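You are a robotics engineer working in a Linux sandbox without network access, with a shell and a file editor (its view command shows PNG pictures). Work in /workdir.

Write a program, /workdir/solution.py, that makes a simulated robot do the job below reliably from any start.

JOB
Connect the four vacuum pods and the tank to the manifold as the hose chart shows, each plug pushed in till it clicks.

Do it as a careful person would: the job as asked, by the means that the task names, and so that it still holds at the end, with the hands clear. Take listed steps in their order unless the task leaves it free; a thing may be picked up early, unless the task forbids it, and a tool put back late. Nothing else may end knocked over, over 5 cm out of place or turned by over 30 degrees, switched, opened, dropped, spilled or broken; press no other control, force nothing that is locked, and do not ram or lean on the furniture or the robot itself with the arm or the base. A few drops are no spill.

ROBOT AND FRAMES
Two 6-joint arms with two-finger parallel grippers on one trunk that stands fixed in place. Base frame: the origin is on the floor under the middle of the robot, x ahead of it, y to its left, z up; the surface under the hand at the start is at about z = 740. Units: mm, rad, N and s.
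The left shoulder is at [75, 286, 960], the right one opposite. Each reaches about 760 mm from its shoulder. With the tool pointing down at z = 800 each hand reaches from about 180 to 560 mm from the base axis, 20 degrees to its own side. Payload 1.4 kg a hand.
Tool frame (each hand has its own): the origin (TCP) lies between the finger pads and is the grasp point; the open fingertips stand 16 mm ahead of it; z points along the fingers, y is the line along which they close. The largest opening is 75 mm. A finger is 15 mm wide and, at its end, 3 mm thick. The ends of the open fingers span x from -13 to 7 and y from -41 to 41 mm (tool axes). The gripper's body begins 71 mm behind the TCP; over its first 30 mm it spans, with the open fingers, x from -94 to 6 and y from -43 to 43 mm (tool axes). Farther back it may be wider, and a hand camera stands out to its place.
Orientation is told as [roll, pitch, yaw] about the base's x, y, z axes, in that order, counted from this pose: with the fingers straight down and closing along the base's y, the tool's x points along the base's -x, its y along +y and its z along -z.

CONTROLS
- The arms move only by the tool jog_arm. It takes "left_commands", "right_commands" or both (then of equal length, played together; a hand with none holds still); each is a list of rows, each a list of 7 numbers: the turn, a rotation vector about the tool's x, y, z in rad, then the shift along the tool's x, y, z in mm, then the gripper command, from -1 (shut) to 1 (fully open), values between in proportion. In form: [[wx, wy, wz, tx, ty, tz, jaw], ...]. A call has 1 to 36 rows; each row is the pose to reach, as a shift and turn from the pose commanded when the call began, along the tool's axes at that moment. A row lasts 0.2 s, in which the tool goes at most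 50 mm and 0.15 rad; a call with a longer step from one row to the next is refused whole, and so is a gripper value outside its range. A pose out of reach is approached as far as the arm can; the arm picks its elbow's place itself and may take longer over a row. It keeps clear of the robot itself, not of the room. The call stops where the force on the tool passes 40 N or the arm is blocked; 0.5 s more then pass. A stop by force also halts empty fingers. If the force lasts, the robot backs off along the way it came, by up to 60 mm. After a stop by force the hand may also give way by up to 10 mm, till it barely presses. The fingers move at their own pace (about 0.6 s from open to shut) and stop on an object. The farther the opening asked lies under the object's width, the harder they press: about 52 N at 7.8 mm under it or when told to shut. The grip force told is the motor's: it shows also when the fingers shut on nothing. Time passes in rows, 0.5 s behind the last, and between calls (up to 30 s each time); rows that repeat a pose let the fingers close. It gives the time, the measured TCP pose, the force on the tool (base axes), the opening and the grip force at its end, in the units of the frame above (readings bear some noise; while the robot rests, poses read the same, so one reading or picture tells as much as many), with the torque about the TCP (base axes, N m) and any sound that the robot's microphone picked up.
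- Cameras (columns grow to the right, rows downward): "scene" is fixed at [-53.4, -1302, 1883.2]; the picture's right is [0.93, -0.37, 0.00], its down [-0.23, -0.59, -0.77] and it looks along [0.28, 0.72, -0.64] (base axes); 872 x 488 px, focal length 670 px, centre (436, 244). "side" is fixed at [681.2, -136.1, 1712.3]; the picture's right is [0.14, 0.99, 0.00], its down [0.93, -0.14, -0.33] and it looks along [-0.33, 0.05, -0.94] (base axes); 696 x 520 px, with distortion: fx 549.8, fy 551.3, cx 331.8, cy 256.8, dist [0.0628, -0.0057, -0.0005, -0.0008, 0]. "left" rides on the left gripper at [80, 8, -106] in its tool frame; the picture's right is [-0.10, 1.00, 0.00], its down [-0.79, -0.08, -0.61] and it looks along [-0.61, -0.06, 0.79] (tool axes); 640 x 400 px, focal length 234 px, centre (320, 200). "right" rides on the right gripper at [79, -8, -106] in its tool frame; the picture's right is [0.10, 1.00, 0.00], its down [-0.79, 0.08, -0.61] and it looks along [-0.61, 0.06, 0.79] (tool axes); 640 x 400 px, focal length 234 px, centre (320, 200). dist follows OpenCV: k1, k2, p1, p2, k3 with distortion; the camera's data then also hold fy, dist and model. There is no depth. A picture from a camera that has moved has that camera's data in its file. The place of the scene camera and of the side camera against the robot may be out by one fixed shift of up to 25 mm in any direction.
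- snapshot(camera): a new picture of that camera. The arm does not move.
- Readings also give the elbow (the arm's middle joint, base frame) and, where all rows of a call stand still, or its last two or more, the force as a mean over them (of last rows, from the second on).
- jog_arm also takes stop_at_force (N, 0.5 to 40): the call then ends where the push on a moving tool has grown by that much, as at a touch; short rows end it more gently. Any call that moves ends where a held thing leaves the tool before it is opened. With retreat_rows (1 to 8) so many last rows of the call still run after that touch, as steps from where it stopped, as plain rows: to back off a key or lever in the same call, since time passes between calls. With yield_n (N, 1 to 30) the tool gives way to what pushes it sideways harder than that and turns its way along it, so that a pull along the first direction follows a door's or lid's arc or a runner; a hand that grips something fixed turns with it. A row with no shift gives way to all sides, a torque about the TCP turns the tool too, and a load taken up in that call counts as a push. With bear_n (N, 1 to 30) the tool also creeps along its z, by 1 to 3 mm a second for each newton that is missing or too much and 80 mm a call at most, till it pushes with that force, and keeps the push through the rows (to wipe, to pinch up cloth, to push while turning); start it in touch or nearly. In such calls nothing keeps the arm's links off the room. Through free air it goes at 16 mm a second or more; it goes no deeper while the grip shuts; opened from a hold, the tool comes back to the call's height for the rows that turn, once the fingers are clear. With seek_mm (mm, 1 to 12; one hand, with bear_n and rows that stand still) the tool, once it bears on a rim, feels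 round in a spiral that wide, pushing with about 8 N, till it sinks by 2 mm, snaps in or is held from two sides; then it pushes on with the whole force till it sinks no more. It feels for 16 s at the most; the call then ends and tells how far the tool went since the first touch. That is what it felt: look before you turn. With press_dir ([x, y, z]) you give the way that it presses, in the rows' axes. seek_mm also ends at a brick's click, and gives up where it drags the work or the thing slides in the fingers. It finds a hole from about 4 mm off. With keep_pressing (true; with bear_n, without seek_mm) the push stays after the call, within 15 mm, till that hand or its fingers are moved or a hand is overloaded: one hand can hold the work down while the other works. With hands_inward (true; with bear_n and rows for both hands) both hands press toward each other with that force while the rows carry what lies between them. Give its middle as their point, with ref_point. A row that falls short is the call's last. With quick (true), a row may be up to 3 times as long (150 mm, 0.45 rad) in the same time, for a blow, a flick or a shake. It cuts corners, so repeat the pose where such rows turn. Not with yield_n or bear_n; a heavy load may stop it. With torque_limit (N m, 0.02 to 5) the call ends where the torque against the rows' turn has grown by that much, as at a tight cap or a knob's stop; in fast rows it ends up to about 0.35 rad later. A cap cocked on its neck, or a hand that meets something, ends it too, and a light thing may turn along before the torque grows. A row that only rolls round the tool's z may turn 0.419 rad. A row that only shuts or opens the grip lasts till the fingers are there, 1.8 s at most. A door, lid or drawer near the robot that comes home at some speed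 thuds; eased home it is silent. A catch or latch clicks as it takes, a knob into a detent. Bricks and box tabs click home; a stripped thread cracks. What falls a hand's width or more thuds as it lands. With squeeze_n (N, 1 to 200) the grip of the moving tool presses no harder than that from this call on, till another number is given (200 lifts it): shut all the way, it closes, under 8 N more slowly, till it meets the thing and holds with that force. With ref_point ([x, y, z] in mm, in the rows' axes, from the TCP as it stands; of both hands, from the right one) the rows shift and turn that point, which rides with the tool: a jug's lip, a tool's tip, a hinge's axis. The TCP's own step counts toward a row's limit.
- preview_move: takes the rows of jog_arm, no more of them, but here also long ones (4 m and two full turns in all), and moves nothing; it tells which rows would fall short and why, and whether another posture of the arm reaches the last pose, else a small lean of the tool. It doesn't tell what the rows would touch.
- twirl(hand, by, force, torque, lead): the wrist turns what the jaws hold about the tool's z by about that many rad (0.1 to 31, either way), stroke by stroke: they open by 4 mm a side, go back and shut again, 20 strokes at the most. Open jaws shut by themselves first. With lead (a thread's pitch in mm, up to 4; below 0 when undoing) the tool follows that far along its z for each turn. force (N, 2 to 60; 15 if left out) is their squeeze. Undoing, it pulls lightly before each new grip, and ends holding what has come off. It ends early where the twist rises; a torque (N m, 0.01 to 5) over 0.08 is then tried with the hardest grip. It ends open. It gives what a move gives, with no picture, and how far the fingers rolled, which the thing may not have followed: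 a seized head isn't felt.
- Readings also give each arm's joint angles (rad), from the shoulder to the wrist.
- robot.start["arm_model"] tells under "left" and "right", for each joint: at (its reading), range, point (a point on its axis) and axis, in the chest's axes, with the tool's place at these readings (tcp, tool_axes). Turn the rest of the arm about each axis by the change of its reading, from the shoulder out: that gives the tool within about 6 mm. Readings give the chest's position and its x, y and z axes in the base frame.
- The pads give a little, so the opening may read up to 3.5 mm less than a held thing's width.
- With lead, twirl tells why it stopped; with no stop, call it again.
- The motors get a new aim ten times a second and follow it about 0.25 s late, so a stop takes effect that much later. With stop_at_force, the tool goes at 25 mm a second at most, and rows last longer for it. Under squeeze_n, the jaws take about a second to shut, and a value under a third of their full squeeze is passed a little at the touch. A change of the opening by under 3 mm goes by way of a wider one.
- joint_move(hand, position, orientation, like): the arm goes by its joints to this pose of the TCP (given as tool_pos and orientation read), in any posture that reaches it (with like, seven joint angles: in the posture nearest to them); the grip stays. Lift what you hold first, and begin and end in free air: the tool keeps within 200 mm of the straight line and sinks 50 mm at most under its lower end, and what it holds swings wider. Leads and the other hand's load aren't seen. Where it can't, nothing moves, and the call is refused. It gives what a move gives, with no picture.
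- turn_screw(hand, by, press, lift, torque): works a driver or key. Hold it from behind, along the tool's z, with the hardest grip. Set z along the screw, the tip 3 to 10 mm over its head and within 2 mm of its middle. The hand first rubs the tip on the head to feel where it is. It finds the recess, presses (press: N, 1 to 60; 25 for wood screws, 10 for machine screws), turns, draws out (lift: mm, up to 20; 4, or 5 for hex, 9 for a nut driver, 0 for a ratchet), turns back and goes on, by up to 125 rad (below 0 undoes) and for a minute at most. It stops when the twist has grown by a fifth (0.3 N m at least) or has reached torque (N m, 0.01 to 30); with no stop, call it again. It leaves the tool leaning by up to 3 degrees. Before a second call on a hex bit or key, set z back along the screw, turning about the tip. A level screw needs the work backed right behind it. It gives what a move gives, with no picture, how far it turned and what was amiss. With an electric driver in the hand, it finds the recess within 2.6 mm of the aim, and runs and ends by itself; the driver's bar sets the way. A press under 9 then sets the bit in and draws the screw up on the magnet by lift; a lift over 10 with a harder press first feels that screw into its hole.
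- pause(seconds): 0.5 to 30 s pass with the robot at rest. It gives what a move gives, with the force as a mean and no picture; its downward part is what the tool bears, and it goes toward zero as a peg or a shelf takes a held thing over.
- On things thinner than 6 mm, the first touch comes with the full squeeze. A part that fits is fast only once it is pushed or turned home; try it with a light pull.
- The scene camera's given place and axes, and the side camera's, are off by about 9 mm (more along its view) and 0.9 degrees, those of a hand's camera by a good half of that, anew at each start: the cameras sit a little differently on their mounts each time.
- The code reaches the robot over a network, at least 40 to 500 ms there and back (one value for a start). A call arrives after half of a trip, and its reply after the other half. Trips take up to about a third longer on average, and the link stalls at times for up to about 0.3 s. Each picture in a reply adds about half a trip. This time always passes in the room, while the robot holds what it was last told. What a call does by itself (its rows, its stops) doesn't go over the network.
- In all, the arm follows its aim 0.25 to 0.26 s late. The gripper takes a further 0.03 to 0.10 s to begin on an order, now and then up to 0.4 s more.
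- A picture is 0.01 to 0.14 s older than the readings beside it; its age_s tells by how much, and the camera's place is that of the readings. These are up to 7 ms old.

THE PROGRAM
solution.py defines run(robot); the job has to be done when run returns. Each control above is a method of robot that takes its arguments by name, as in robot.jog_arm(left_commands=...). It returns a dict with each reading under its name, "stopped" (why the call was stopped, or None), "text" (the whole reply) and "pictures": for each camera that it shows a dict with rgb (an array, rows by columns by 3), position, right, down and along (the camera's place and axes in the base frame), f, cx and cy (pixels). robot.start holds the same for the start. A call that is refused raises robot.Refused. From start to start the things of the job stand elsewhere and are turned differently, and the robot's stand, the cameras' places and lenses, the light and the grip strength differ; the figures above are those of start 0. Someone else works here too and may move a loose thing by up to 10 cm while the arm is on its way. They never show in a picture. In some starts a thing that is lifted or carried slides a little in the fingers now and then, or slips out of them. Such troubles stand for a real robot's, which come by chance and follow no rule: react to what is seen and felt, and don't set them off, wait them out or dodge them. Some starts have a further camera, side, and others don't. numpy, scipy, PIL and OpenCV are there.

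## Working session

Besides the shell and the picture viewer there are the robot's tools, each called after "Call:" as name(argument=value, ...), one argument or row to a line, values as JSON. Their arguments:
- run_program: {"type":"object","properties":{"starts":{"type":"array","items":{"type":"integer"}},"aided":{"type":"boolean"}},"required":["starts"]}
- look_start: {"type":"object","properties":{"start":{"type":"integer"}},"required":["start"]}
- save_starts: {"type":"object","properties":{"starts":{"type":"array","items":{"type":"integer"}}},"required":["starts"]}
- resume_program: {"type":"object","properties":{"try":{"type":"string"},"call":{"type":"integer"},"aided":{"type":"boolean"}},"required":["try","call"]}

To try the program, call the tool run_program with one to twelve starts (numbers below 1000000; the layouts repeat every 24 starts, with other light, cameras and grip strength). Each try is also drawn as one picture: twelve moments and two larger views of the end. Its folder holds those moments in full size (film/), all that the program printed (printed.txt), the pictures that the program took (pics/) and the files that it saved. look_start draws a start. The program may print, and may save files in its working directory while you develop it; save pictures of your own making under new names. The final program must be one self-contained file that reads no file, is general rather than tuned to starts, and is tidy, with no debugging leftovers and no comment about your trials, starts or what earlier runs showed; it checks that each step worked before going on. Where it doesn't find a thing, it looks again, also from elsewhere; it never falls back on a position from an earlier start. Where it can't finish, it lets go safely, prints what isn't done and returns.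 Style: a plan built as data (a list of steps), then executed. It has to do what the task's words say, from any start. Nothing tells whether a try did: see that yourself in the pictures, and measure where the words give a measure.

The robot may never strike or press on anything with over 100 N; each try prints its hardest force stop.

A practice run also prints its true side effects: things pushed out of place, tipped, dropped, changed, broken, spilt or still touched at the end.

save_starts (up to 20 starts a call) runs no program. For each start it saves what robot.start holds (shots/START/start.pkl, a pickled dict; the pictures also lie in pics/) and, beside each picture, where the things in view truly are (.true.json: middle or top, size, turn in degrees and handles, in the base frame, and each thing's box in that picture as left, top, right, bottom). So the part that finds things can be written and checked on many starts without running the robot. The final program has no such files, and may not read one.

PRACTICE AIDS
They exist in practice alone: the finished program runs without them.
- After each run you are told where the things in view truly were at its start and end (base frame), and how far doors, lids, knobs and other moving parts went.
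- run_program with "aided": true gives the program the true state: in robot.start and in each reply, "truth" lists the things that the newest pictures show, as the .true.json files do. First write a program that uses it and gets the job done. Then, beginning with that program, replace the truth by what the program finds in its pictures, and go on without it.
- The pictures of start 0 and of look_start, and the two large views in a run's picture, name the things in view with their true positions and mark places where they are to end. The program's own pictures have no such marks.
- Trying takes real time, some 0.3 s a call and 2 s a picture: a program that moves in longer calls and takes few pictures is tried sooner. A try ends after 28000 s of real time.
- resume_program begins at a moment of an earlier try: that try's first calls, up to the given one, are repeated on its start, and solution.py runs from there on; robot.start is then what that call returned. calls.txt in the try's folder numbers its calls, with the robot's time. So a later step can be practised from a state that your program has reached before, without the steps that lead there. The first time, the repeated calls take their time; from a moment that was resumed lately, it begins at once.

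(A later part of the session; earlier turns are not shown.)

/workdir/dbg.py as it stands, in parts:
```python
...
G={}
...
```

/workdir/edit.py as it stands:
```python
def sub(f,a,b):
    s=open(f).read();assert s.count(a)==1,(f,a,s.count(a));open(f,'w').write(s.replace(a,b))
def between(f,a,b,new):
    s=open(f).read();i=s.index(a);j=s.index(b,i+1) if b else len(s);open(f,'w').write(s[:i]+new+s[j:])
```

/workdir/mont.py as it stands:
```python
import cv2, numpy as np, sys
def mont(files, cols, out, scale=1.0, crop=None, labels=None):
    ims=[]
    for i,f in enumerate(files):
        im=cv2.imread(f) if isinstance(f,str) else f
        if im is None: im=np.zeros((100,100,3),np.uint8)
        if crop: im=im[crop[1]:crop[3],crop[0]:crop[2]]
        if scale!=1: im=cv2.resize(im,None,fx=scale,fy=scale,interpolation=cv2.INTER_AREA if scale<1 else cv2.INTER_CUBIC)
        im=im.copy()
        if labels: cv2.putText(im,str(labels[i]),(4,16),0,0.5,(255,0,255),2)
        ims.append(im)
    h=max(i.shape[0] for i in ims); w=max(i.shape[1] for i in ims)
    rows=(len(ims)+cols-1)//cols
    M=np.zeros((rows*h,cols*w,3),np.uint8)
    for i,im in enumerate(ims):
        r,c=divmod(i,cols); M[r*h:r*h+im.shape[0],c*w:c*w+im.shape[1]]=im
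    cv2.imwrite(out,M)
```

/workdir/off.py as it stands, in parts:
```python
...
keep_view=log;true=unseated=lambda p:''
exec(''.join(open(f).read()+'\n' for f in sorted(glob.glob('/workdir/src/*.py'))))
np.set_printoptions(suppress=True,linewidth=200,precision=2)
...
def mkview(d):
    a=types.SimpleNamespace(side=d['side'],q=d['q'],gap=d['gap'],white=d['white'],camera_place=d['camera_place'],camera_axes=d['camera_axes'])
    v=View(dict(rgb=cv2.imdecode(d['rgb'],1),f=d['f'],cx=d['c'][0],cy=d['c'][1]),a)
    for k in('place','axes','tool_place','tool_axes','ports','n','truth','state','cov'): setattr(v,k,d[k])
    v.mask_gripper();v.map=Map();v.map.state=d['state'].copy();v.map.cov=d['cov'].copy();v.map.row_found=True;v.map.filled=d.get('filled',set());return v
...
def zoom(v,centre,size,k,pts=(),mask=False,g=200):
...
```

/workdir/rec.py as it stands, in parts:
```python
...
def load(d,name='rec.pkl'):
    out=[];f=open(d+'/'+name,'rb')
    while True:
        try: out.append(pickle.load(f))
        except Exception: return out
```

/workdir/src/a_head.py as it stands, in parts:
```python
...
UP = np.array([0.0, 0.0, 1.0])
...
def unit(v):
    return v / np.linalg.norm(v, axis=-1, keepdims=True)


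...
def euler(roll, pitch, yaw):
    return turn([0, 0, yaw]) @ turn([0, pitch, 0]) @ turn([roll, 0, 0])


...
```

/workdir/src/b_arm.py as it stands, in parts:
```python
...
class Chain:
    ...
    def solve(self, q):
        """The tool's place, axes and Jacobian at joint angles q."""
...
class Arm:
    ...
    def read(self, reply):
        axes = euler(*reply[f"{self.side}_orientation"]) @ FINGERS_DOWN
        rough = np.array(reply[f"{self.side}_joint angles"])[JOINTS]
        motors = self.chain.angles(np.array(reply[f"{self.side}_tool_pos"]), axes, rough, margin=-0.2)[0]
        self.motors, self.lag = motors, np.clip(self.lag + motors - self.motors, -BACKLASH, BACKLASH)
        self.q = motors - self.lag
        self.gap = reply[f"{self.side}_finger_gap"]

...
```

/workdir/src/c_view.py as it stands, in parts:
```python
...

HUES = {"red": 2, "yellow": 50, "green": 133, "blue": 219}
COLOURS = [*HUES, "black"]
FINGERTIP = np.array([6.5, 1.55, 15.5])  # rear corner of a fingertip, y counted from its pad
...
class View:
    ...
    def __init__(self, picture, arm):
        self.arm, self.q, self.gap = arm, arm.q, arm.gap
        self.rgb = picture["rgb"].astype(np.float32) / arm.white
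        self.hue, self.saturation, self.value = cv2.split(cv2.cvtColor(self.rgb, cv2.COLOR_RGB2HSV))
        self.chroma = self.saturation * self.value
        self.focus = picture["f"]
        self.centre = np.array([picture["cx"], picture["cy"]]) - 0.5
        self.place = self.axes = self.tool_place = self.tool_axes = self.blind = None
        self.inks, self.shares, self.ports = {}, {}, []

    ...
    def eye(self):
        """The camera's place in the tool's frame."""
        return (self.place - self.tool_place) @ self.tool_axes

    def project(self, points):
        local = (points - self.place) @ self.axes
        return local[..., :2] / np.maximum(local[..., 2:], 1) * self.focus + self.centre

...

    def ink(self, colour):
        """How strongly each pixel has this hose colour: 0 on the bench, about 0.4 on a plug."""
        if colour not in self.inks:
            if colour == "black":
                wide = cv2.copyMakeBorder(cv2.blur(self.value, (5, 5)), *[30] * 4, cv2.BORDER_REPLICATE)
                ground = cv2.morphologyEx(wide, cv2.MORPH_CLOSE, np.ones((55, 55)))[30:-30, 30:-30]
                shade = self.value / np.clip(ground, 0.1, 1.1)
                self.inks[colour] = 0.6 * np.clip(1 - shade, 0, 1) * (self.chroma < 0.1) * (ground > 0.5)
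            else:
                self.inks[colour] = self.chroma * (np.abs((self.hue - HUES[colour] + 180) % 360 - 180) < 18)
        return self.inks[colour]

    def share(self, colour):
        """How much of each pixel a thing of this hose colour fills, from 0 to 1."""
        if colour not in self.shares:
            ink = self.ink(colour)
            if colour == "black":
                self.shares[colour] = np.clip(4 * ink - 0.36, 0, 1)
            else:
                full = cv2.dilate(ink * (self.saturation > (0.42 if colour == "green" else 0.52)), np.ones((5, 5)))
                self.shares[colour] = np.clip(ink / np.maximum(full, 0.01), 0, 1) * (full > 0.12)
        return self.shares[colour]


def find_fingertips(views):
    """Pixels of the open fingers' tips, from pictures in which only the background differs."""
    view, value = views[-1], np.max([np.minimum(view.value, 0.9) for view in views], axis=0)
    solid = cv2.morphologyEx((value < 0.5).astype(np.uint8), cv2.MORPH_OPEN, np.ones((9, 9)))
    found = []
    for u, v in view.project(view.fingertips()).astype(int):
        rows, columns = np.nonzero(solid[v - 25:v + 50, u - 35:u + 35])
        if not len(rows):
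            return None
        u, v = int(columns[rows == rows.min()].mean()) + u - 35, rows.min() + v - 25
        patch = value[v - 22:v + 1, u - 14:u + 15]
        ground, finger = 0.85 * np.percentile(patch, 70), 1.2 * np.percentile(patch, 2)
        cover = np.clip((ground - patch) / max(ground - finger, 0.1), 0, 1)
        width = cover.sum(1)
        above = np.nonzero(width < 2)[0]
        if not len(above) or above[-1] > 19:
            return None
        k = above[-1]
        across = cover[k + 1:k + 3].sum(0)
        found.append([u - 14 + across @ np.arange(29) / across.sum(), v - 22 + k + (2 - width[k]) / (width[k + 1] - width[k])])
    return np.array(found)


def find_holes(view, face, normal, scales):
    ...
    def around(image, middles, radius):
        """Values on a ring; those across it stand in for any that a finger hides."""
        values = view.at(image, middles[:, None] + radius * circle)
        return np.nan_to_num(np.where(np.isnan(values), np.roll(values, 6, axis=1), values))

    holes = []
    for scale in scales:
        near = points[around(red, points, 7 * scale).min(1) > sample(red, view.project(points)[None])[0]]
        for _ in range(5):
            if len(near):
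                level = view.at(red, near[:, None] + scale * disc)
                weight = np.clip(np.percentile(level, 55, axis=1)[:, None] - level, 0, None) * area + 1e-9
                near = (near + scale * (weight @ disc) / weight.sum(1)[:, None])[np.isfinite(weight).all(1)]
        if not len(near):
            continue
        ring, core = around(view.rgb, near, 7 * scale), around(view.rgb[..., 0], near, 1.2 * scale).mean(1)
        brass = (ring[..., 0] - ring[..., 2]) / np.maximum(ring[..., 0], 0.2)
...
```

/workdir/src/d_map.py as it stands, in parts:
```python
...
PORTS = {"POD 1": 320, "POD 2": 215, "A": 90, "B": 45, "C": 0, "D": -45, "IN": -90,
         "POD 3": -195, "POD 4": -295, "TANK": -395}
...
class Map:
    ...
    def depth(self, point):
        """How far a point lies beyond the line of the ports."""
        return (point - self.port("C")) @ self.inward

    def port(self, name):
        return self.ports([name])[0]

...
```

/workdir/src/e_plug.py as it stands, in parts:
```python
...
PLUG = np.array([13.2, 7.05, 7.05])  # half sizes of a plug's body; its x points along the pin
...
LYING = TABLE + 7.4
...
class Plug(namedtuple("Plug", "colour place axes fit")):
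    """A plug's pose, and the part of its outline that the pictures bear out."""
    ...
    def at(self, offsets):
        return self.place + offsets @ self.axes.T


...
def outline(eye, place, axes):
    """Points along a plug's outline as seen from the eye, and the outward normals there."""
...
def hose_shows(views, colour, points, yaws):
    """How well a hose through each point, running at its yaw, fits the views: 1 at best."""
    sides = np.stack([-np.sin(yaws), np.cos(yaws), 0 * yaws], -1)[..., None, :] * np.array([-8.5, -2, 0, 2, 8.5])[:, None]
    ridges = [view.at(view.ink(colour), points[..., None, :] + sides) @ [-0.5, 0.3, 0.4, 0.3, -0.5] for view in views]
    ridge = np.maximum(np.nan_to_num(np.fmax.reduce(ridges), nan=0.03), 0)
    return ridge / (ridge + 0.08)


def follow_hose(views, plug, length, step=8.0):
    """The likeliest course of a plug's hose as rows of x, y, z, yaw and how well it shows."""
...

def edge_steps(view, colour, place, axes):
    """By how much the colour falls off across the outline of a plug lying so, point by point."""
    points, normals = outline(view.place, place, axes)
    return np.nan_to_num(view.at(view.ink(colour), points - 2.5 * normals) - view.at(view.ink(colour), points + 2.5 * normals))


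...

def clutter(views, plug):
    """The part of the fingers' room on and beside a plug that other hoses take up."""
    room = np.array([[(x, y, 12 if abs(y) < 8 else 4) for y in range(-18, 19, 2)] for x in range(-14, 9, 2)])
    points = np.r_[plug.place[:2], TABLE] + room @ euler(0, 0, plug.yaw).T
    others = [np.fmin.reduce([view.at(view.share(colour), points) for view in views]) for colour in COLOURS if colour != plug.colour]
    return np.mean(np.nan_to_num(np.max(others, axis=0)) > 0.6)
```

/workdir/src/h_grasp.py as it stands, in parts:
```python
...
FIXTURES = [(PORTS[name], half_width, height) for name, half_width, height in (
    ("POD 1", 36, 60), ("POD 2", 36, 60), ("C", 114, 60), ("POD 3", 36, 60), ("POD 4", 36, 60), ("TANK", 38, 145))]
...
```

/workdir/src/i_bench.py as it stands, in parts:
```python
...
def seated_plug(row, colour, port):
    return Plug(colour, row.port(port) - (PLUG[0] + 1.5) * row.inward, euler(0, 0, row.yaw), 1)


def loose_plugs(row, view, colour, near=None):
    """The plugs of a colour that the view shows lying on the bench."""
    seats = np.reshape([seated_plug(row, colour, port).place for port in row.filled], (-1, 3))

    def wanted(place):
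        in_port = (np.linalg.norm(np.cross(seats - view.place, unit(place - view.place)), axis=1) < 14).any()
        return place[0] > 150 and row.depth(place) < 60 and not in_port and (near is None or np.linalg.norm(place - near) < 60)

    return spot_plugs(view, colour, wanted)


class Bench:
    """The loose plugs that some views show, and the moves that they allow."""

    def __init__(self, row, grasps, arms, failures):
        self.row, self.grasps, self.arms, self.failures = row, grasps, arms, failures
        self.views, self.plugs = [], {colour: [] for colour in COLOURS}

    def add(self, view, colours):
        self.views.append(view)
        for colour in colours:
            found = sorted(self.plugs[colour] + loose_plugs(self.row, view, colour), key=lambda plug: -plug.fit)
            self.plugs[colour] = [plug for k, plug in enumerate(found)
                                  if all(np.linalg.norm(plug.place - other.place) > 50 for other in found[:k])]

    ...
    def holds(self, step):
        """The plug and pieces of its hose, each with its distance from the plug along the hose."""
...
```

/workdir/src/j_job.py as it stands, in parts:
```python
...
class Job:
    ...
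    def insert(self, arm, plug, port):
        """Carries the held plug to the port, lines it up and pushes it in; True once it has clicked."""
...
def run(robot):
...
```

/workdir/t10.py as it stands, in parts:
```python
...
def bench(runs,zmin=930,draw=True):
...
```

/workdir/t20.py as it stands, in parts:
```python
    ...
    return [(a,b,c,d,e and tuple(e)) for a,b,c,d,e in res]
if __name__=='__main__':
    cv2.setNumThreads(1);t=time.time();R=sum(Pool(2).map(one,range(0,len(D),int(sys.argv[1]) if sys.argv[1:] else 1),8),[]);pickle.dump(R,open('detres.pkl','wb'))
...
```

```bash
cd /workdir && cat > /tmp/e1.py <<'E'
import sys;sys.path.insert(0,'/workdir')
from edit import *
sub('src/c_view.py','HUES = {"red": 2, "yellow": 50, "green": 133, "blue": 219}\n','HUES = {"red": 2, "yellow": 52, "green": 133, "blue": 219}\nFAINT = {"red": 0.26, "yellow": 0.3, "green": 0.15, "blue": 0.26, "black": 0.2}  # the least ink of a hose\n')
between('src/c_view.py','    def ink(self','\n\n\ndef find_fingertips','''    def ink(self, colour):
        """How strongly each pixel has this hose colour: 0 on the bench, about 0.4 on a plug."""
        if colour not in self.inks:
            if colour == "black":
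                wide = cv2.copyMakeBorder(cv2.blur(self.value, (5, 5)), *[30] * 4, cv2.BORDER_REPLICATE)
                ground = cv2.morphologyEx(wide, cv2.MORPH_CLOSE, np.ones((55, 55)))[30:-30, 30:-30]
                shade = self.value / np.clip(ground, 0.1, 1.1)
                self.inks[colour] = 0.6 * np.clip(1 - shade, 0, 1) * np.clip(3 - self.chroma / 0.04, 0, 1) * (ground > 0.4)
            else:
                self.inks[colour] = self.chroma * (np.abs((self.hue - HUES[colour] + 180) % 360 - 180) < 19)
        return self.inks[colour]

    def share(self, colour):
        """How much of each pixel a thing of this hose colour fills, from 0 to 1."""
        if colour not in self.shares:
            ink = self.ink(colour)
            if colour == "black":
                self.shares[colour] = np.clip(4 * ink - 0.36, 0, 1)
            else:
                full = cv2.dilate(ink, np.ones((5, 5)))
                self.shares[colour] = np.clip(ink / np.maximum(full, 0.01), 0, 1) * (full > FAINT[colour])
        return self.shares[colour]

    def foreign(self, colour):
        """How much of each pixel the other hoses fill."""
        return np.max([np.clip(2 * self.ink(other) / FAINT[other] - 1.4, 0, 1) for other in COLOURS if other != colour], axis=0)''')
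between('src/e_plug.py','def edge_steps(','def clutter(','''def likeness(view, colour, places, yaw):
    """How much like a plug the view is at each place, part by part: both flanks, nose, shoulders, ferrule, hose."""
    axes, image = euler(0, 0, yaw), np.dstack([view.ink(colour), view.foreign(colour)]) if 0 else view.pair(colour)
    sights = unit(places - view.place)[:, None]
    normals = np.sign(RIM.round() // PLUG.round() ) if 0 else RIM_NORMALS @ axes.T
    far = np.sum(normals * sights, axis=2, keepdims=True)
    edges, normals = places[:, None] + RIM @ axes.T + 5 * np.sign(far) * UP, unit(normals - far * sights)
    inner, outer = np.nan_to_num(view.at(image, edges - 0.5 * normals)), view.at(image, edges + 5 * normals)
    level = np.maximum(np.percentile(inner[..., 0], 75, axis=1, keepdims=True), 1.3 * FAINT[colour])
    hidden = np.maximum(inner[..., 1], np.nan_to_num(outer[..., 1], nan=1))
    steps = np.clip((inner[..., 0] - np.nan_to_num(outer[..., 0])) / level, -0.3, 0.85)
    steps = steps + hidden * (0.4 - steps) * (1 - 0.5 * (steps > 0.4))
    return np.stack([part.mean(1) for part in np.split(steps, [5, 10, 13], axis=1)], 1), level[:, 0]


''')
E
cat > det2.py <<'E'
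from off import *
RIM=np.array([(x,5,0) for x in(-10,-5,0,5,10)]+[(x,-5,0) for x in(-10,-5,0,5,10)]+[(11.2,y,0) for y in(-4.5,0,4.5)]+[(-11.2,y,0) for y in(-5,0,5)],float)
RIM_NORMALS=np.repeat([(0,1,0),(0,-1,0),(1,0,0),(-1,0,0)],[5,5,3,3],axis=0).astype(float)
def parts(view,image,colour,places,yaw):
    axes=euler(0,0,yaw);sights=unit(places-view.place)[:,None];normals=RIM_NORMALS@axes.T
    far=np.sum(normals*sights,axis=2,keepdims=True)
    edges,normals=places[:,None]+RIM@axes.T+5*np.sign(far)*UP,unit(normals-far*sights)
    inner,outer=np.nan_to_num(view.at(image,edges-.3*normals)),view.at(image,edges+5*normals)
    level=np.maximum(np.percentile(inner[...,0],75,axis=1,keepdims=True),1.3*FAINT[colour])
    hidden=np.maximum(inner[...,1],np.nan_to_num(outer[...,1],nan=1))
    steps=np.clip((inner[...,0]-np.nan_to_num(outer[...,0]))/level,-.3,.85)
    steps=steps+hidden*(.4-steps)*(1-.5*(steps>.4))
    return np.stack([p.mean(1) for p in np.split(steps,[5,10,13],axis=1)],1),level[:,0],hidden.mean(1)
def cands(view,colour,wanted):
    image=np.dstack([view.ink(colour),view.foreign(colour)])
    X,Y=np.meshgrid(np.arange(150,620,3.),np.arange(-620,620,3.));G=np.stack([X,Y,0*X+LYING],-1)
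    own=cv2.blur(np.nan_to_num(view.at(view.ink(colour),G)),(4,4))
    P=G[(own>.75*FAINT[colour])&(np.linalg.norm(G-view.place,axis=-1)<500)&wanted(G)]
    if not len(P): return []
    yaws=np.arange(12)*np.pi/12;S=[]
    for y in yaws:
        p,_,_=parts(view,image,colour,P,y);S.append(p@[.3,.3,.2,.2]+.3*p.min(1))
    S=np.array(S);best=S.max(0);out=[]
    for _ in range(8):
        k=best.argmax()
        if best[k]<.25: break
        out.append((P[k],yaws[S[:,k].argmax()],best[k]));best[np.linalg.norm(P-P[k],axis=1)<16]=0
    res=[]
    for place,yaw,s in out:
        g=np.stack(np.meshgrid(*[np.arange(-3,3.1,1.)]*2,[0]),-1).reshape(-1,3)+place;B=[]
        for y in yaw+np.linspace(-.2,.2,5):
            p,l,h=parts(view,image,colour,g,y);sc=p@[.3,.3,.2,.2]+.3*p.min(1);k=sc.argmax();B.append((sc[k],g[k],y,p[k],l[k],h[k]))
        sc,place,yaw,p,l,h=max(B,key=lambda b:b[0]);E=[]
        for flip in(0,1):
            plug=Plug(colour,place,euler(0,0,yaw+np.pi*flip),sc);q=p[[1,0,3,2]] if flip else p
            path=follow_hose([view],plug,64);f=np.nan_to_num(view.at(image,path[None,:,:3])[0,:,1],nan=1)
            fer=np.nan_to_num(view.at(np.dstack([image,view.rgb.min(2)]),plug.at(np.array([[(x,0,3) for x in(-15.5,-17.5,-19.5)]])))[0])
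            core=np.nan_to_num(view.at(image,plug.at(np.array([[(x,y,2) for x in(-8,-4,0,4,8) for y in(-2,2)]])))[0])
            E.append(dict(place=place,yaw=plug.yaw,sc=sc,parts=q,level=l/FAINT[colour],hid=h,shows=path[:,4],hf=f,fer=fer,ink=l,core=core,dist=np.linalg.norm(place-view.place),back=unit(place-view.place)@plug.axes[:,0]))
        res.append(E)
    return res
def wanted_for(view):
    row=view.map
    def wanted(G):
        ok=np.ones(G.shape[:-1],bool);R=euler(0,0,row.yaw);e=(view.place-row.port('C'))@R+31*UP;L=(G-row.port('C'))@R+31*UP
        boxes=[((40,y,h/2),(43,w+3,h/2+2)) for y,w,h in FIXTURES]+[((-14,PORTS[n],31),(14,5,5)) for n in row.filled]
        for m,hf in boxes:
            a=(np.array(m)-hf-e)/(L-e+1e-9);b=(np.array(m)+hf-e)/(L-e+1e-9);t0=np.minimum(a,b).max(-1);t1=np.maximum(a,b).min(-1)
            ok&=~((t0<t1)&(t0<1)&(t1>0))
        return ok&(L[...,0]<40)
    return wanted
if __name__=='__main__':
    import pickle
    from multiprocessing import Pool
    D=pickle.load(open('det.pkl','rb'));cv2.setNumThreads(1)
    def one(i):
        v=mkview(D[i]);w=wanted_for(v);return [(i,c,E) for c in COLOURS for E in cands(v,c,w)]
    t=time.time();R=sum(Pool(2).map(one,range(len(D)),8),[]);pickle.dump(R,open('cand.pkl','wb'));print(len(R),time.time()-t)
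E
python - <<'E'
s=open('/tmp/e1.py').read();s=s[:s.index("between('src/e_plug.py'")];exec(s)
E
OMP_NUM_THREADS=1 timeout 570 python det2.py
```

```text
(no output)
```

```bash
cd /workdir && cat > /tmp/p.py <<'E'
import sys;sys.path.insert(0,'/workdir')
from det2 import *
import pickle,cProfile,pstats
D=pickle.load(open('det.pkl','rb'));cv2.setNumThreads(1)
def f():
    for i in(0,50,100):
        v=mkview(D[i]);w=wanted_for(v)
        for c in COLOURS: print(len(cands(v,c,w)),end=' ')
cProfile.run('f()','/tmp/prof');pstats.Stats('/tmp/prof').sort_stats('cumtime').print_stats(14)
E
OMP_NUM_THREADS=1 python /tmp/p.py | cut -c1-130 | grep -v '^$'
```

```text
8 8 8 8 8 8 8 8 8 8 8 8 6 8 8 Mon Dec 21 20:33:41 2026    /tmp/prof
         771462 function calls in 9.552 seconds
   Ordered by: cumulative time
   List reduced from 196 to 14 due to restriction <14>
   ncalls  tottime  percall  cumtime  percall filename:lineno(function)
        1    0.000    0.000    9.552    9.552 {built-in method builtins.exec}
        1    0.000    0.000    9.552    9.552 <string>:1(<module>)
        1    0.004    0.004    9.552    9.552 /tmp/p.py:5(f)
       15    0.080    0.005    9.493    0.633 /workdir/det2.py:14(cands)
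    16181    4.630    0.000    4.630    0.000 {method 'reduce' of 'numpy.ufunc' objects}
     1886    0.005    0.000    3.995    0.002 {method 'min' of 'numpy.ndarray' objects}
      236    0.284    0.001    2.071    0.009 <string>:694(follow_hose)
      770    0.282    0.000    1.458    0.002 /workdir/det2.py:4(parts)
       15    0.461    0.031    1.310    0.087 /workdir/det2.py:44(wanted)
     4151    0.079    0.000    0.890    0.000 <string>:226(at)
     1888    0.177    0.000    0.632    0.000 <string>:686(hose_shows)
```

```bash
cd /workdir && python - <<'E'
from edit import *
f='det2.py'
sub(f,"&wanted(G)]","];P=P[wanted(P)]")
sub(f,"    X,Y=np.meshgrid(np.arange(150","    im3=np.dstack([image,cv2.min(cv2.min(view.rgb[...,0],view.rgb[...,1]),view.rgb[...,2])])\n    X,Y=np.meshgrid(np.arange(150")
sub(f,"np.dstack([image,view.rgb.min(2)])","im3")
sub(f,"for _ in range(8):","for _ in range(5):")
sub(f,"path=follow_hose([view],plug,64);f=np.nan_to_num(view.at(image,path[None,:,:3])[0,:,1],nan=1)",
 "way=np.arange(5,46,6.);bend=np.linspace(-.012,.012,7)[:,None,None];sh=np.array([-2,0,2.])[:,None];pts=plug.at(np.stack(np.broadcast_arrays(-21-way,bend*way**2/2+sh*way/20,-2),-1).reshape(-1,len(way),3));sho=hose_shows([view],colour,pts,plug.yaw+0*pts[...,0]);ff=np.nan_to_num(view.at(image,pts)[...,1],nan=1);k=(sho+.3*ff).mean(1).argmax();f=ff[k];path=np.c_[pts[k],0*f,sho[k]]")
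E
OMP_NUM_THREADS=1 timeout 570 python det2.py
```

```text
12751 144.3480703830719
```

```bash
cd /workdir && cat > t23.py <<'E'
from det2 import *
import pickle
D=pickle.load(open('det.pkl','rb'));R=pickle.load(open('cand.pkl','rb'))
def feats(e):
    p=e['parts'];sh=e['shows']+e['hf']*(.35-e['shows']).clip(0);fer=e['fer'];core=e['core']
    c=np.clip(core[:,0]/e['ink'],0,1);c=c+core[:,1]*(.6-c).clip(0)
    gap=np.clip(1-fer[:,0].min()/e['ink'],0,1);gap=gap+fer[:,1].max()*(.5-gap)
    return np.array([p[:2].mean(),p[:2].min(),p[2],p[3],min(e['level'],2)-1.3,e['hid'],sh[:3].mean(),sh[3:].mean(),gap,c.mean()])
NAMES='sides minside nose rear level hid hose0 hose1 gap core'.split()
off={}
for i,c,E in R:
    if E[0]['sc']>.85:
        T=[np.array(t['centre']) for t in D[i]['truth'] or [] if t['name']==c+' hose plug' and t['centre'][2]<752]
        d=min((E[0]['place']-t for t in T),key=np.linalg.norm,default=None)
        if d is not None and np.linalg.norm(d)<35: off.setdefault(D[i]['run'],[]).append(np.r_[E[0]['place'][:2],D[i]['side']=='left',d[:2]])
fit={r:np.linalg.lstsq(np.c_[np.array(a)[:,:3],np.ones(len(a))],np.array(a)[:,3:],rcond=None)[0] for r,a in off.items()}
X=[];Y=[];K=[]
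for i,c,E in R:
    v=D[i];p=E[0]['place'];o=np.r_[p[:2],v['side']=='left',1]@fit[v['run']];best=(99,None)
    for t in v['truth'] or []:
        if t['name']==c+' hose plug':
            t=np.array(t['centre']);t[:2]+=o;q=v['place']+(t-v['place'])*(LYING-v['place'][2])/(t[2]-v['place'][2]);best=min(best,(np.linalg.norm(q-p),tuple(t)),key=lambda b:b[0])
    F=[feats(e) for e in E];k=np.argmax([f[6]+f[7]+.3*f[8] for f in F]);X.append(F[k]);Y.append(1 if best[0]<11 else 0 if best[0]>19 else -1);K.append((i,c,E[k],best[1],F[k][6:8].sum()-F[1-k][6:8].sum()))
X=np.array(X);Y=np.array(Y);print([(y,(Y==y).sum()) for y in(1,0,-1)])
def logit(X,Y):
    A=np.c_[X,np.ones(len(X))];w=np.zeros(A.shape[1])
    for _ in range(30): p=1/(1+np.exp(-A@w));w+=np.linalg.solve(A.T@(A*(p*(1-p))[:,None])+.05*np.eye(len(w)),A.T@(Y-p)-.05*w)
    return w
m=Y>=0;w=logit(X[m],Y[m]);S=X@w[:-1]+w[-1]
if __name__=='__main__':
    print(dict(zip(NAMES,w.round(1))),w[-1])
    for th in(-2,-1,0,1,2): print(th,'fn',((S<th)&(Y==1)).sum(),'fp',((S>th)&(Y==0)).sum())
    ims=[];lab=[]
    for sel,order in(((Y==0)&(S>-1),-S),((Y==1)&(S<1),S)):
        seen=set();n=0
        for j in np.argsort(order):
            if not sel[j]: continue
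            i,c,e,t,dd=K[j];key=(D[i]['run'],c,tuple(np.round(e['place']/30)))
            if key in seen: continue
            seen.add(key);n+=1
            if n>30: break
            v=mkview(D[i]);p=Plug(c,e['place'],euler(0,0,e['yaw']),1);s=v.focus/np.linalg.norm(p.place-v.place);W=int(100*s)
            im=zoom(v,v.project(p.place),(W,W),150/W,pts=[(v.project(outline(v.place,p.place,p.axes)[0][::3]),(255,0,255)),(v.project(p.tip),(0,255,255))])
            ims.append(cv2.resize(im,(150,150))[::-1,::-1].copy());lab.append(f"{'FP' if Y[j]==0 else ''} {i} {c[:3]} {S[j]:.1f}")
    mont(ims,10,'v/a.png',labels=lab)
E
python t23.py
```

```text
[(1, 1791), (0, 10521), (-1, 439)]
{'sides': 7.0, 'minside': 4.0, 'nose': 5.6, 'rear': 6.9, 'level': 4.4, 'hid': -0.7, 'hose0': 0.7, 'hose1': -1.0, 'gap': 0.4, 'core': 5.7} -19.29090960091909
-2 fn 153 fp 809
-1 fn 254 fp 314
0 fn 367 fp 94
1 fn 481 fp 31
2 fn 600 fp 13
```

View /workdir/v/a.png

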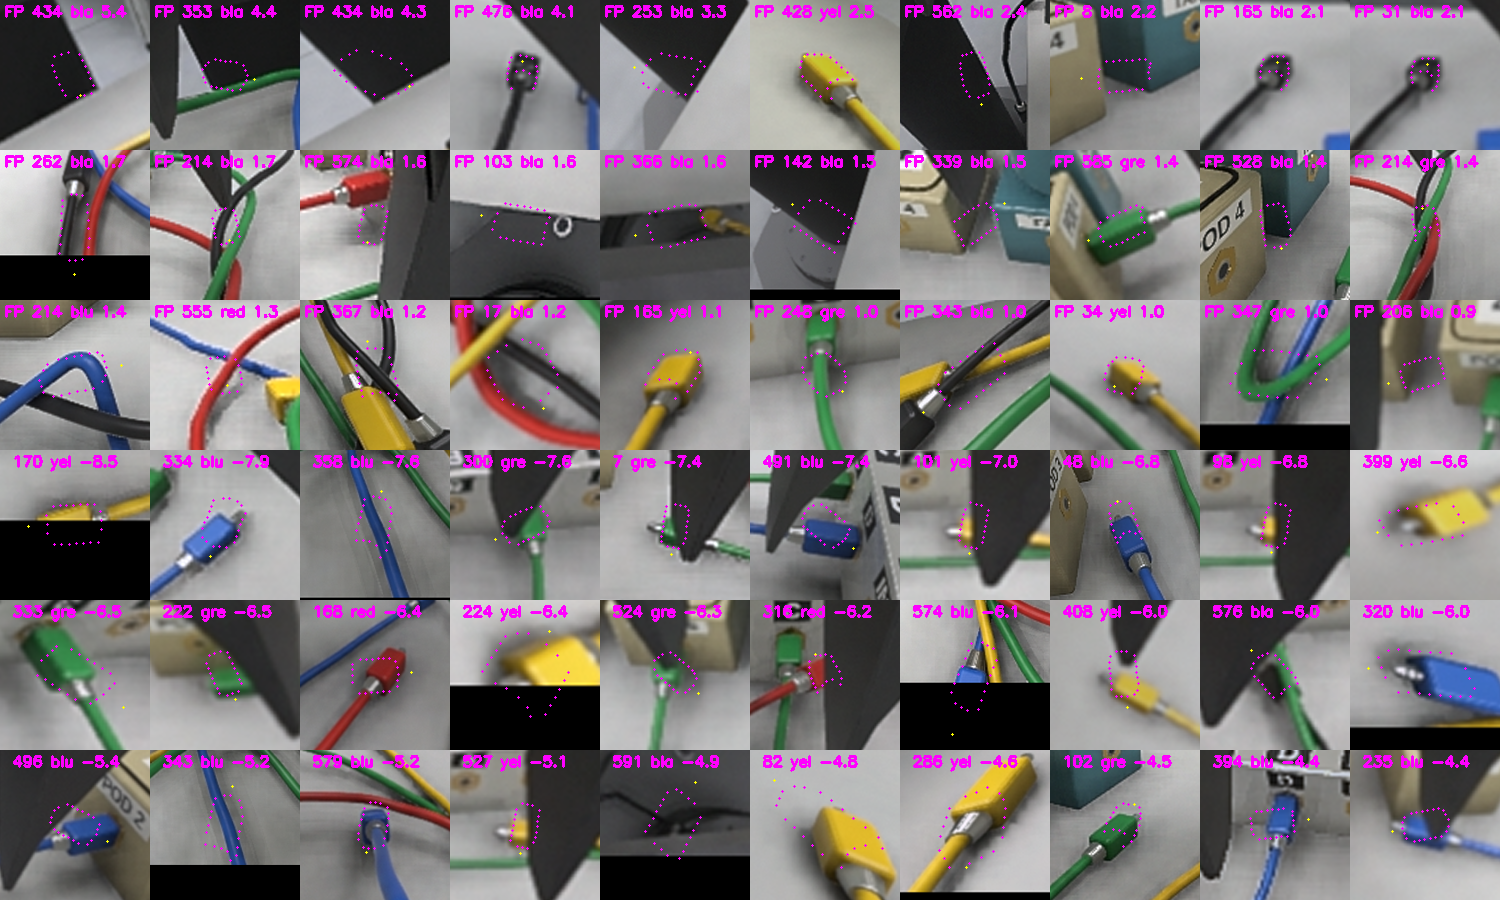

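```bash
cd /workdir && python - <<'E'
from edit import *
f='t23.py'
between(f,"X=[];Y=[];K=[]","X=np.array(X)",'''X=[];Y=[];K=[];used={};last=None
import os
VIS=pickle.load(open('vis.pkl','rb')) if os.path.exists('vis.pkl') else {}
for j,(i,c,E) in enumerate(R):
    v=D[i];p=E[0]['place'];o=np.r_[p[:2],v['side']=='left',1]@fit[v['run']];best=(99,None)
    if j not in VIS:
        if last!=i: vv=mkview(v);last=i
        VIS[j]=np.isfinite(vv.at(vv.value,(p+np.array([(a,b,0) for a in(-14,0,14) for b in(-14,0,14)]))[None])).all()
    if not VIS[j] or p[0]<165 or E[0]['dist']>(450 if v['gap']>70 else 280): continue
    if any(np.linalg.norm(p-q)<26 for q in used.get((i,c),[])): continue
    used.setdefault((i,c),[]).append(p)
    for t in v['truth'] or []:
        if t['name']==c+' hose plug':
            t=np.array(t['centre']);t[:2]+=o;q=v['place']+(t-v['place'])*(LYING-v['place'][2])/(t[2]-v['place'][2]);best=min(best,(np.linalg.norm(q-p),tuple(t)),key=lambda b:b[0])
    F=[feats(e) for e in E];k=np.argmax([f[6]+f[7]+.3*f[8] for f in F]);X.append(F[k]);Y.append(1 if best[0]<14 and best[1][2]<760 else 0 if best[0]>26 else -1);K.append((i,c,E[k],best[1],F[k][6:8].sum()-F[1-k][6:8].sum()))
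pickle.dump(VIS,open('vis.pkl','wb'))
''')
E
python t23.py
```

```text
[(1, 1096), (0, 4253), (-1, 154)]
{'sides': 11.8, 'minside': 5.4, 'nose': 10.1, 'rear': 7.9, 'level': 3.3, 'hid': -2.8, 'hose0': 0.3, 'hose1': 0.3, 'gap': 0.9, 'core': 4.8} -24.67054686240828
-2 fn 28 fp 122
-1 fn 42 fp 55
0 fn 69 fp 23
1 fn 90 fp 16
2 fn 127 fp 3
```

View /workdir/v/a.png

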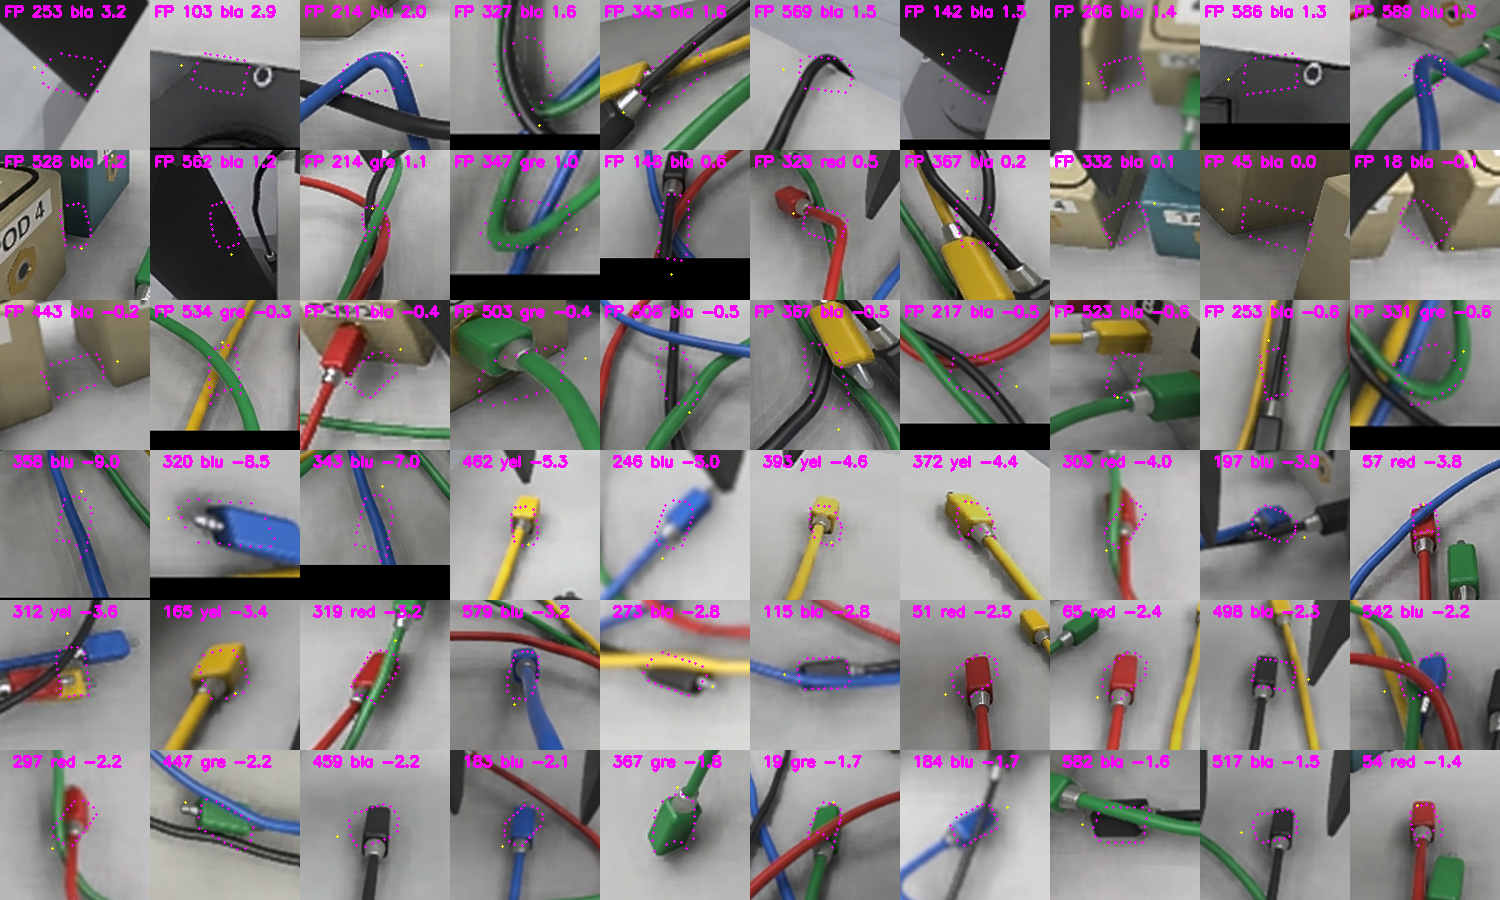

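```bash
cd /workdir && cat > /tmp/e2.py <<'E'
import sys;sys.path.insert(0,'/workdir')
from edit import *
between('src/e_plug.py','def edge_steps(','def clutter(','''def likeness(view, colour, places, yaw):
    """How much a plug at each place, pointing at this yaw, is like what the view shows: about 0.8 at best."""
    axes, sights = euler(0, 0, yaw), unit(places - view.place)[:, None]
    rim = [(x, y, 0) for y in (-5, 5) for x in (-10, -5, 0, 5, 10)] + [(x, y, 0) for x in (11.2, -11.2) for y in (-4.5, 0, 4.5)]
    normals = np.repeat([-axes[:, 1], axes[:, 1], axes[:, 0], -axes[:, 0]], [5, 5, 3, 3], axis=0)
    far = np.sum(normals * sights, axis=2, keepdims=True)  # far edges show at the top, near ones at the bottom
    edges, normals = places[:, None] + rim @ axes.T + 5 * np.sign(far) * UP, unit(normals - far * sights)

    def seen(points):
        return np.moveaxis(np.nan_to_num(view.at(view.layers(colour), points), nan=-1.0), -1, 0)

    inside = seen(edges - 0.3 * normals)
    level = np.maximum(np.percentile(inside[0], 75, axis=1, keepdims=True), 1.3 * FAINT[colour])

    def step(inner, outer):
        """By how much the colour falls off; where something else is in the way, that tells little."""
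        fall = np.clip((inner[0] - outer[0].clip(0)) / level, -0.3, 0.85)
        hidden = np.maximum(inner[1], np.abs(outer[1]))
        return fall + hidden * (0.4 - fall) * np.where(fall > 0.4, 0.5, 1)

    def row(xs, y, z):
        return seen(places[:, None] + np.column_stack(np.broadcast_arrays(xs, y, z)) @ axes.T)

    right, left, nose, shoulders = (part.mean(1) for part in np.split(step(inside, seen(edges + 5 * normals)), [5, 10, 13], axis=1))
    ferrule = step(row([-8, -8], 0, 4), row([-16.5, -18.5], 0, 3)).max(1)
    middle = step(row([-8, -4, 0, 4, 8], 0, 2), np.zeros(2)).mean(1)
    behind = np.array([-26, -32, -38, -44])
    hose = np.max([step(row(behind, bend, -2), np.maximum(row(behind, bend - 9, -2), row(behind, bend + 9, -2)) * [[[1]], [[0]]]).mean(1)
                   for bend in np.outer([-0.25, -0.12, 0, 0.12, 0.25], behind + 13)], axis=0)
    parts = [np.minimum(right, left), (right + left) / 2, nose, np.maximum(shoulders, ferrule), middle, hose]
    PARTS[:] = [*parts, level[:, 0] / FAINT[colour], ferrule]  #D
    return np.dot([0.18, 0.24, 0.2, 0.16, 0.1, 0.12], parts)


PARTS = []  #D
def spot_plugs(view, colour, wanted):
    """The plugs of a colour that lie on the bench, at places for which `wanted` holds."""
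    grid = np.stack(np.meshgrid(np.arange(162.0, 620, 3), np.arange(-600.0, 600, 3), [LYING]), -1)[:, :, 0]
    inked = cv2.blur(np.nan_to_num(view.at(view.ink(colour), grid)), (4, 4)) > 0.75 * FAINT[colour]
    places = grid[inked & (np.linalg.norm(grid - view.place, axis=2) < 480)]
    places = places[wanted(places)]
    if not len(places):
        return []
    yaws = np.arange(-12, 12) * np.pi / 12
    scores = np.array([likeness(view, colour, places, yaw) for yaw in yaws])
    plugs = []
    while scores.max() > 0.42:
        yaw, place = (values[k] for values, k in zip((yaws, places), np.unravel_index(scores.argmax(), scores.shape)))
        scores[:, np.linalg.norm(places - place, axis=1) < 26] = 0
        near = place + list(product(range(-3, 4), range(-3, 4), [0]))
        fine = {trial: likeness(view, colour, near, trial) for trial in yaw + np.linspace(-0.21, 0.21, 7)}
        yaw = max(fine, key=lambda trial: fine[trial].max())
        plugs.append(Plug(colour, near[fine[yaw].argmax()], euler(0, 0, yaw), fine[yaw].max()))
    return [plug for plug in plugs if plug.fit > 0.45]


''')
between('src/c_view.py','    def foreign(','\n\n\ndef find_fingertips','''    def layers(self, colour):
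        """The ink of a colour, and how much of each pixel the other hoses fill."""
        if colour not in self.stacks:
            others = [np.clip(2 * self.ink(other) / FAINT[other] - 1.4, 0, 1) for other in COLOURS if other != colour]
            self.stacks[colour] = np.dstack([self.ink(colour), np.max(others, axis=0)])
        return self.stacks[colour]''')
sub('src/c_view.py','self.inks, self.shares, self.ports = {}, {}, []','self.inks, self.shares, self.stacks, self.ports = {}, {}, {}, []')
between('src/i_bench.py','def loose_plugs(','class Bench','''def loose_plugs(row, view, colour, near=None):
    """The plugs of a colour that the view shows lying on the bench."""
    seats = np.reshape([seated_plug(row, colour, port).place for port in row.filled], (-1, 3))

    def wanted(places):
        in_port = (np.linalg.norm(np.cross(seats - view.place, unit(places - view.place)[:, None]), axis=2) < 14).any(1)
        return (row.depth(places) < 0) & ~in_port & (near is None or np.linalg.norm(places - near, axis=1) < 60)

    return spot_plugs(view, colour, wanted)


''')
E
python /tmp/e2.py
cat > t24.py <<'E'
"""runs the detector, keeps parts"""
from off import *
import pickle
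from multiprocessing import Pool
D=pickle.load(open('det.pkl','rb'));cv2.setNumThreads(1)
def one(i):
    v=mkview(D[i]);o=[]
    for c in COLOURS:
        for p in loose_plugs(v.map,v,c):
            likeness(v,c,p.place[None],p.yaw);F=np.ravel(PARTS);back=likeness(v,c,p.place+np.array(list(product(range(-3,4),range(-3,4),[0]))),p.yaw+np.pi).max()
            o.append((i,c,tuple(p),F,back,np.isfinite(v.at(v.value,(p.place+np.array([(a,b,0) for a in(-12,0,12) for b in(-12,0,12)]))[None])).all()))
    return o
t=time.time();R=sum(Pool(2).map(one,range(len(D)),8),[]);pickle.dump(R,open('cand2.pkl','wb'));print(len(R),time.time()-t)
E
OMP_NUM_THREADS=1 timeout 570 python t24.py
cat > t25.py <<'E'
from off import *
import pickle
D=pickle.load(open('det.pkl','rb'));R=[(i,c,Plug(*p),F,b,vis) for i,c,p,F,b,vis in pickle.load(open('cand2.pkl','rb'))]
off={}
for i,c,p,F,b,vis in R:
    if p.fit>.72:
        T=[np.array(t['centre']) for t in D[i]['truth'] or [] if t['name']==c+' hose plug' and t['centre'][2]<752]
        d=min((p.place-t for t in T),key=np.linalg.norm,default=None)
        if d is not None and np.linalg.norm(d)<35: off.setdefault(D[i]['run'],[]).append(np.r_[p.place[:2],D[i]['side']=='left',d[:2]])
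fit={r:np.linalg.lstsq(np.c_[np.array(a)[:,:3],np.ones(len(a))],np.array(a)[:,3:],rcond=None)[0] for r,a in off.items()}
X=[];Y=[];K=[]
for i,c,p,F,b,vis in R:
    v=D[i];o=np.r_[p.place[:2],v['side']=='left',1]@fit[v['run']];best=(99,None)
    if not vis or v['gap']<70 and np.linalg.norm(p.place-v['place'])>280: continue
    for t in v['truth'] or []:
        if t['name']==c+' hose plug':
            t=np.array(t['centre']);t[:2]+=o;q=v['place']+(t-v['place'])*(LYING-v['place'][2])/(t[2]-v['place'][2]);best=min(best,(np.linalg.norm(q-p.place),tuple(t)),key=lambda b:b[0])
    X.append(F);Y.append(1 if best[0]<14 and best[1][2]<760 else 0 if best[0]>24 else -1);K.append((i,c,p,b))
X=np.array(X);Y=np.array(Y);print([(y,(Y==y).sum()) for y in(1,0,-1)]);S=np.array([k[2].fit for k in K])
A=np.c_[X[:,:6],np.minimum(X[:,6],2),X[:,7],np.ones(len(X))][Y>=0];w=np.zeros(A.shape[1]);y=Y[Y>=0]
for _ in range(30): p=1/(1+np.exp(-A@w));w+=np.linalg.solve(A.T@(A*(p*(1-p))[:,None])+.01*np.eye(len(w)),A.T@(y-p)-.01*w)
print('minside sides nose rear middle hose level ferrule',w,'fn,fp',((A@w<0)&(y==1)).sum(),((A@w>0)&(y==0)).sum())
for th in(.45,.5,.55,.6,.65,.7): print(th,'fn',((S<th)&(Y==1)).sum(),'fp',((S>th)&(Y==0)).sum(),'black',sum(S[j]>th and Y[j]==0 and K[j][1]=='black' for j in range(len(S))))
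ims=[];lab=[];M=np.array([k[2].fit-k[3] for k in K])
for sel,order in((Y==0,-S),(Y==1,S),(Y==1,M)):
    seen=set();n=0
    for j in np.argsort(order):
        if not sel[j]: continue
        i,c,p,b=K[j];key=(D[i]['run'],c,tuple(np.round(p.place/30)))
        if key in seen: continue
        seen.add(key);n+=1
        if n>20: break
        v=mkview(D[i]);s=v.focus/np.linalg.norm(p.place-v.place);W=int(100*s)
        im=zoom(v,v.project(p.place),(W,W),150/W,pts=[(v.project(outline(v.place,p.place,p.axes)[0][::3]),(255,0,255)),(v.project(p.at([24,0,0])+np.outer(range(6),p.axes[:,0])),(0,255,255))])
        ims.append(cv2.resize(im,(150,150))[::-1,::-1].copy());lab.append(f"{'FP' if Y[j]==0 else ''} {i} {c[:3]} {S[j]*100:.0f}/{b*100:.0f}")
mont(ims,10,'v/a.png',labels=lab)
E
python t25.py
```

```text
Traceback (most recent call last):
  File "/workdir/t25.py", line 3, in <module>
    D=pickle.load(open('det.pkl','rb'));R=[(i,c,Plug(*p),F,b,vis) for i,c,p,F,b,vis in pickle.load(open('cand2.pkl','rb'))]
                                                                                                   ~~~~^^^^^^^^^^^^^^^^^^
FileNotFoundError: [Errno 2] No such file or directory: 'cand2.pkl'
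```

View /workdir/v/a.png

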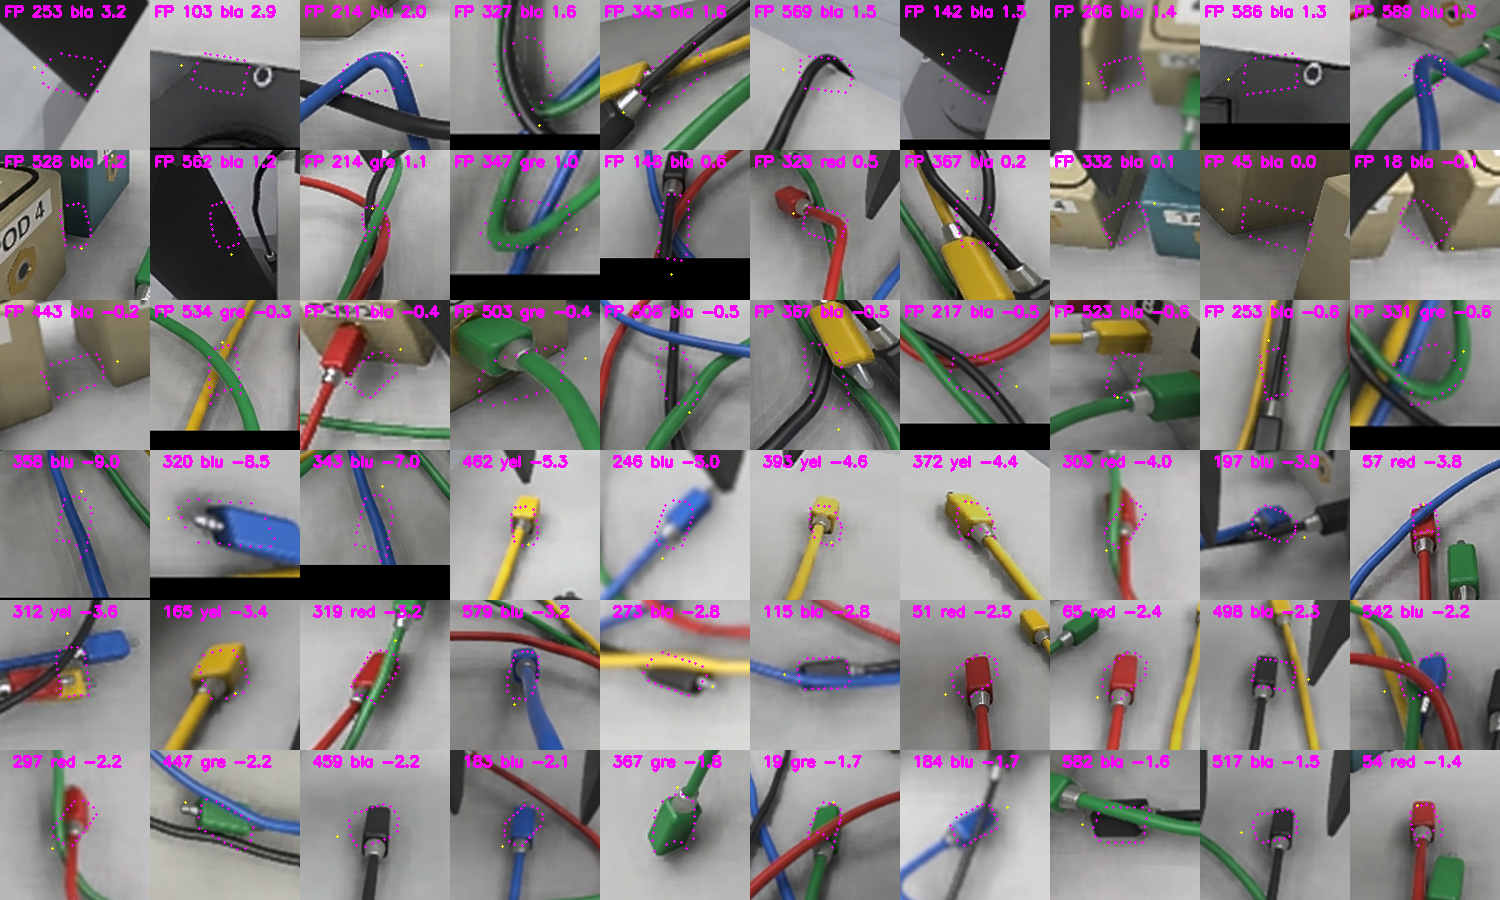

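```bash
cd /workdir && cat > /tmp/p.py <<'E'
import sys;sys.path.insert(0,'/workdir')
from off import *
import pickle,cProfile,pstats
D=pickle.load(open('det.pkl','rb'));cv2.setNumThreads(1)
def f():
    for i in(0,50,100):
        v=mkview(D[i])
        for c in COLOURS: print([round(float(p.fit),2) for p in loose_plugs(v.map,v,c)],end=' ')
cProfile.run('f()','/tmp/prof');pstats.Stats('/tmp/prof').sort_stats('tottime').print_stats(12)
E
OMP_NUM_THREADS=1 timeout 100 python /tmp/p.py | sed 's#/nix.*/##' | cut -c1-200 | grep -v '^$'
```

```text
[0.82, 0.81, 0.49] [0.83, 0.51, 0.51, 0.5, 0.55, 0.52] [0.8, 0.48] [0.78] [0.73, 0.52, 0.55, 0.48, 0.48, 0.51, 0.47] [0.8, 0.54, 0.49, 0.53] [0.84, 0.61, 0.58, 0.53, 0.52, 0.51, 0.54, 0.5, 0.53, 0.54]
         2386137 function calls in 9.551 seconds
   Ordered by: internal time
   List reduced from 200 to 12 due to restriction <12>
   ncalls  tottime  percall  cumtime  percall filename:lineno(function)
    22356    1.497    0.000    1.497    0.000 <string>:212(project)
    44670    0.964    0.000    0.964    0.000 {remap}
     1116    0.708    0.001    9.278    0.008 <string>:723(likeness)
    20088    0.622    0.000    5.631    0.000 <string>:743(row)
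    22335    0.449    0.000    0.939    0.000 _type_check_impl.py:373(nan_to_num)
     8928    0.424    0.000    0.648    0.000 <string>:737(step)
    24606    0.388    0.000    0.388    0.000 {method 'reduce' of 'numpy.ufunc' objects}
    22335    0.381    0.000    3.303    0.000 <string>:226(at)
    23481    0.370    0.000    0.468    0.000 _stride_tricks_impl.py:340(_broadcast_to)
    48078    0.237    0.000    0.346    0.000 numeric.py:1420(normalize_axis_tuple)
    44670    0.229    0.000    1.425    0.000 <string>:181(sample)
    20088    0.197    0.000    0.263    0.000 _shape_base_impl.py:628(column_stack)
```

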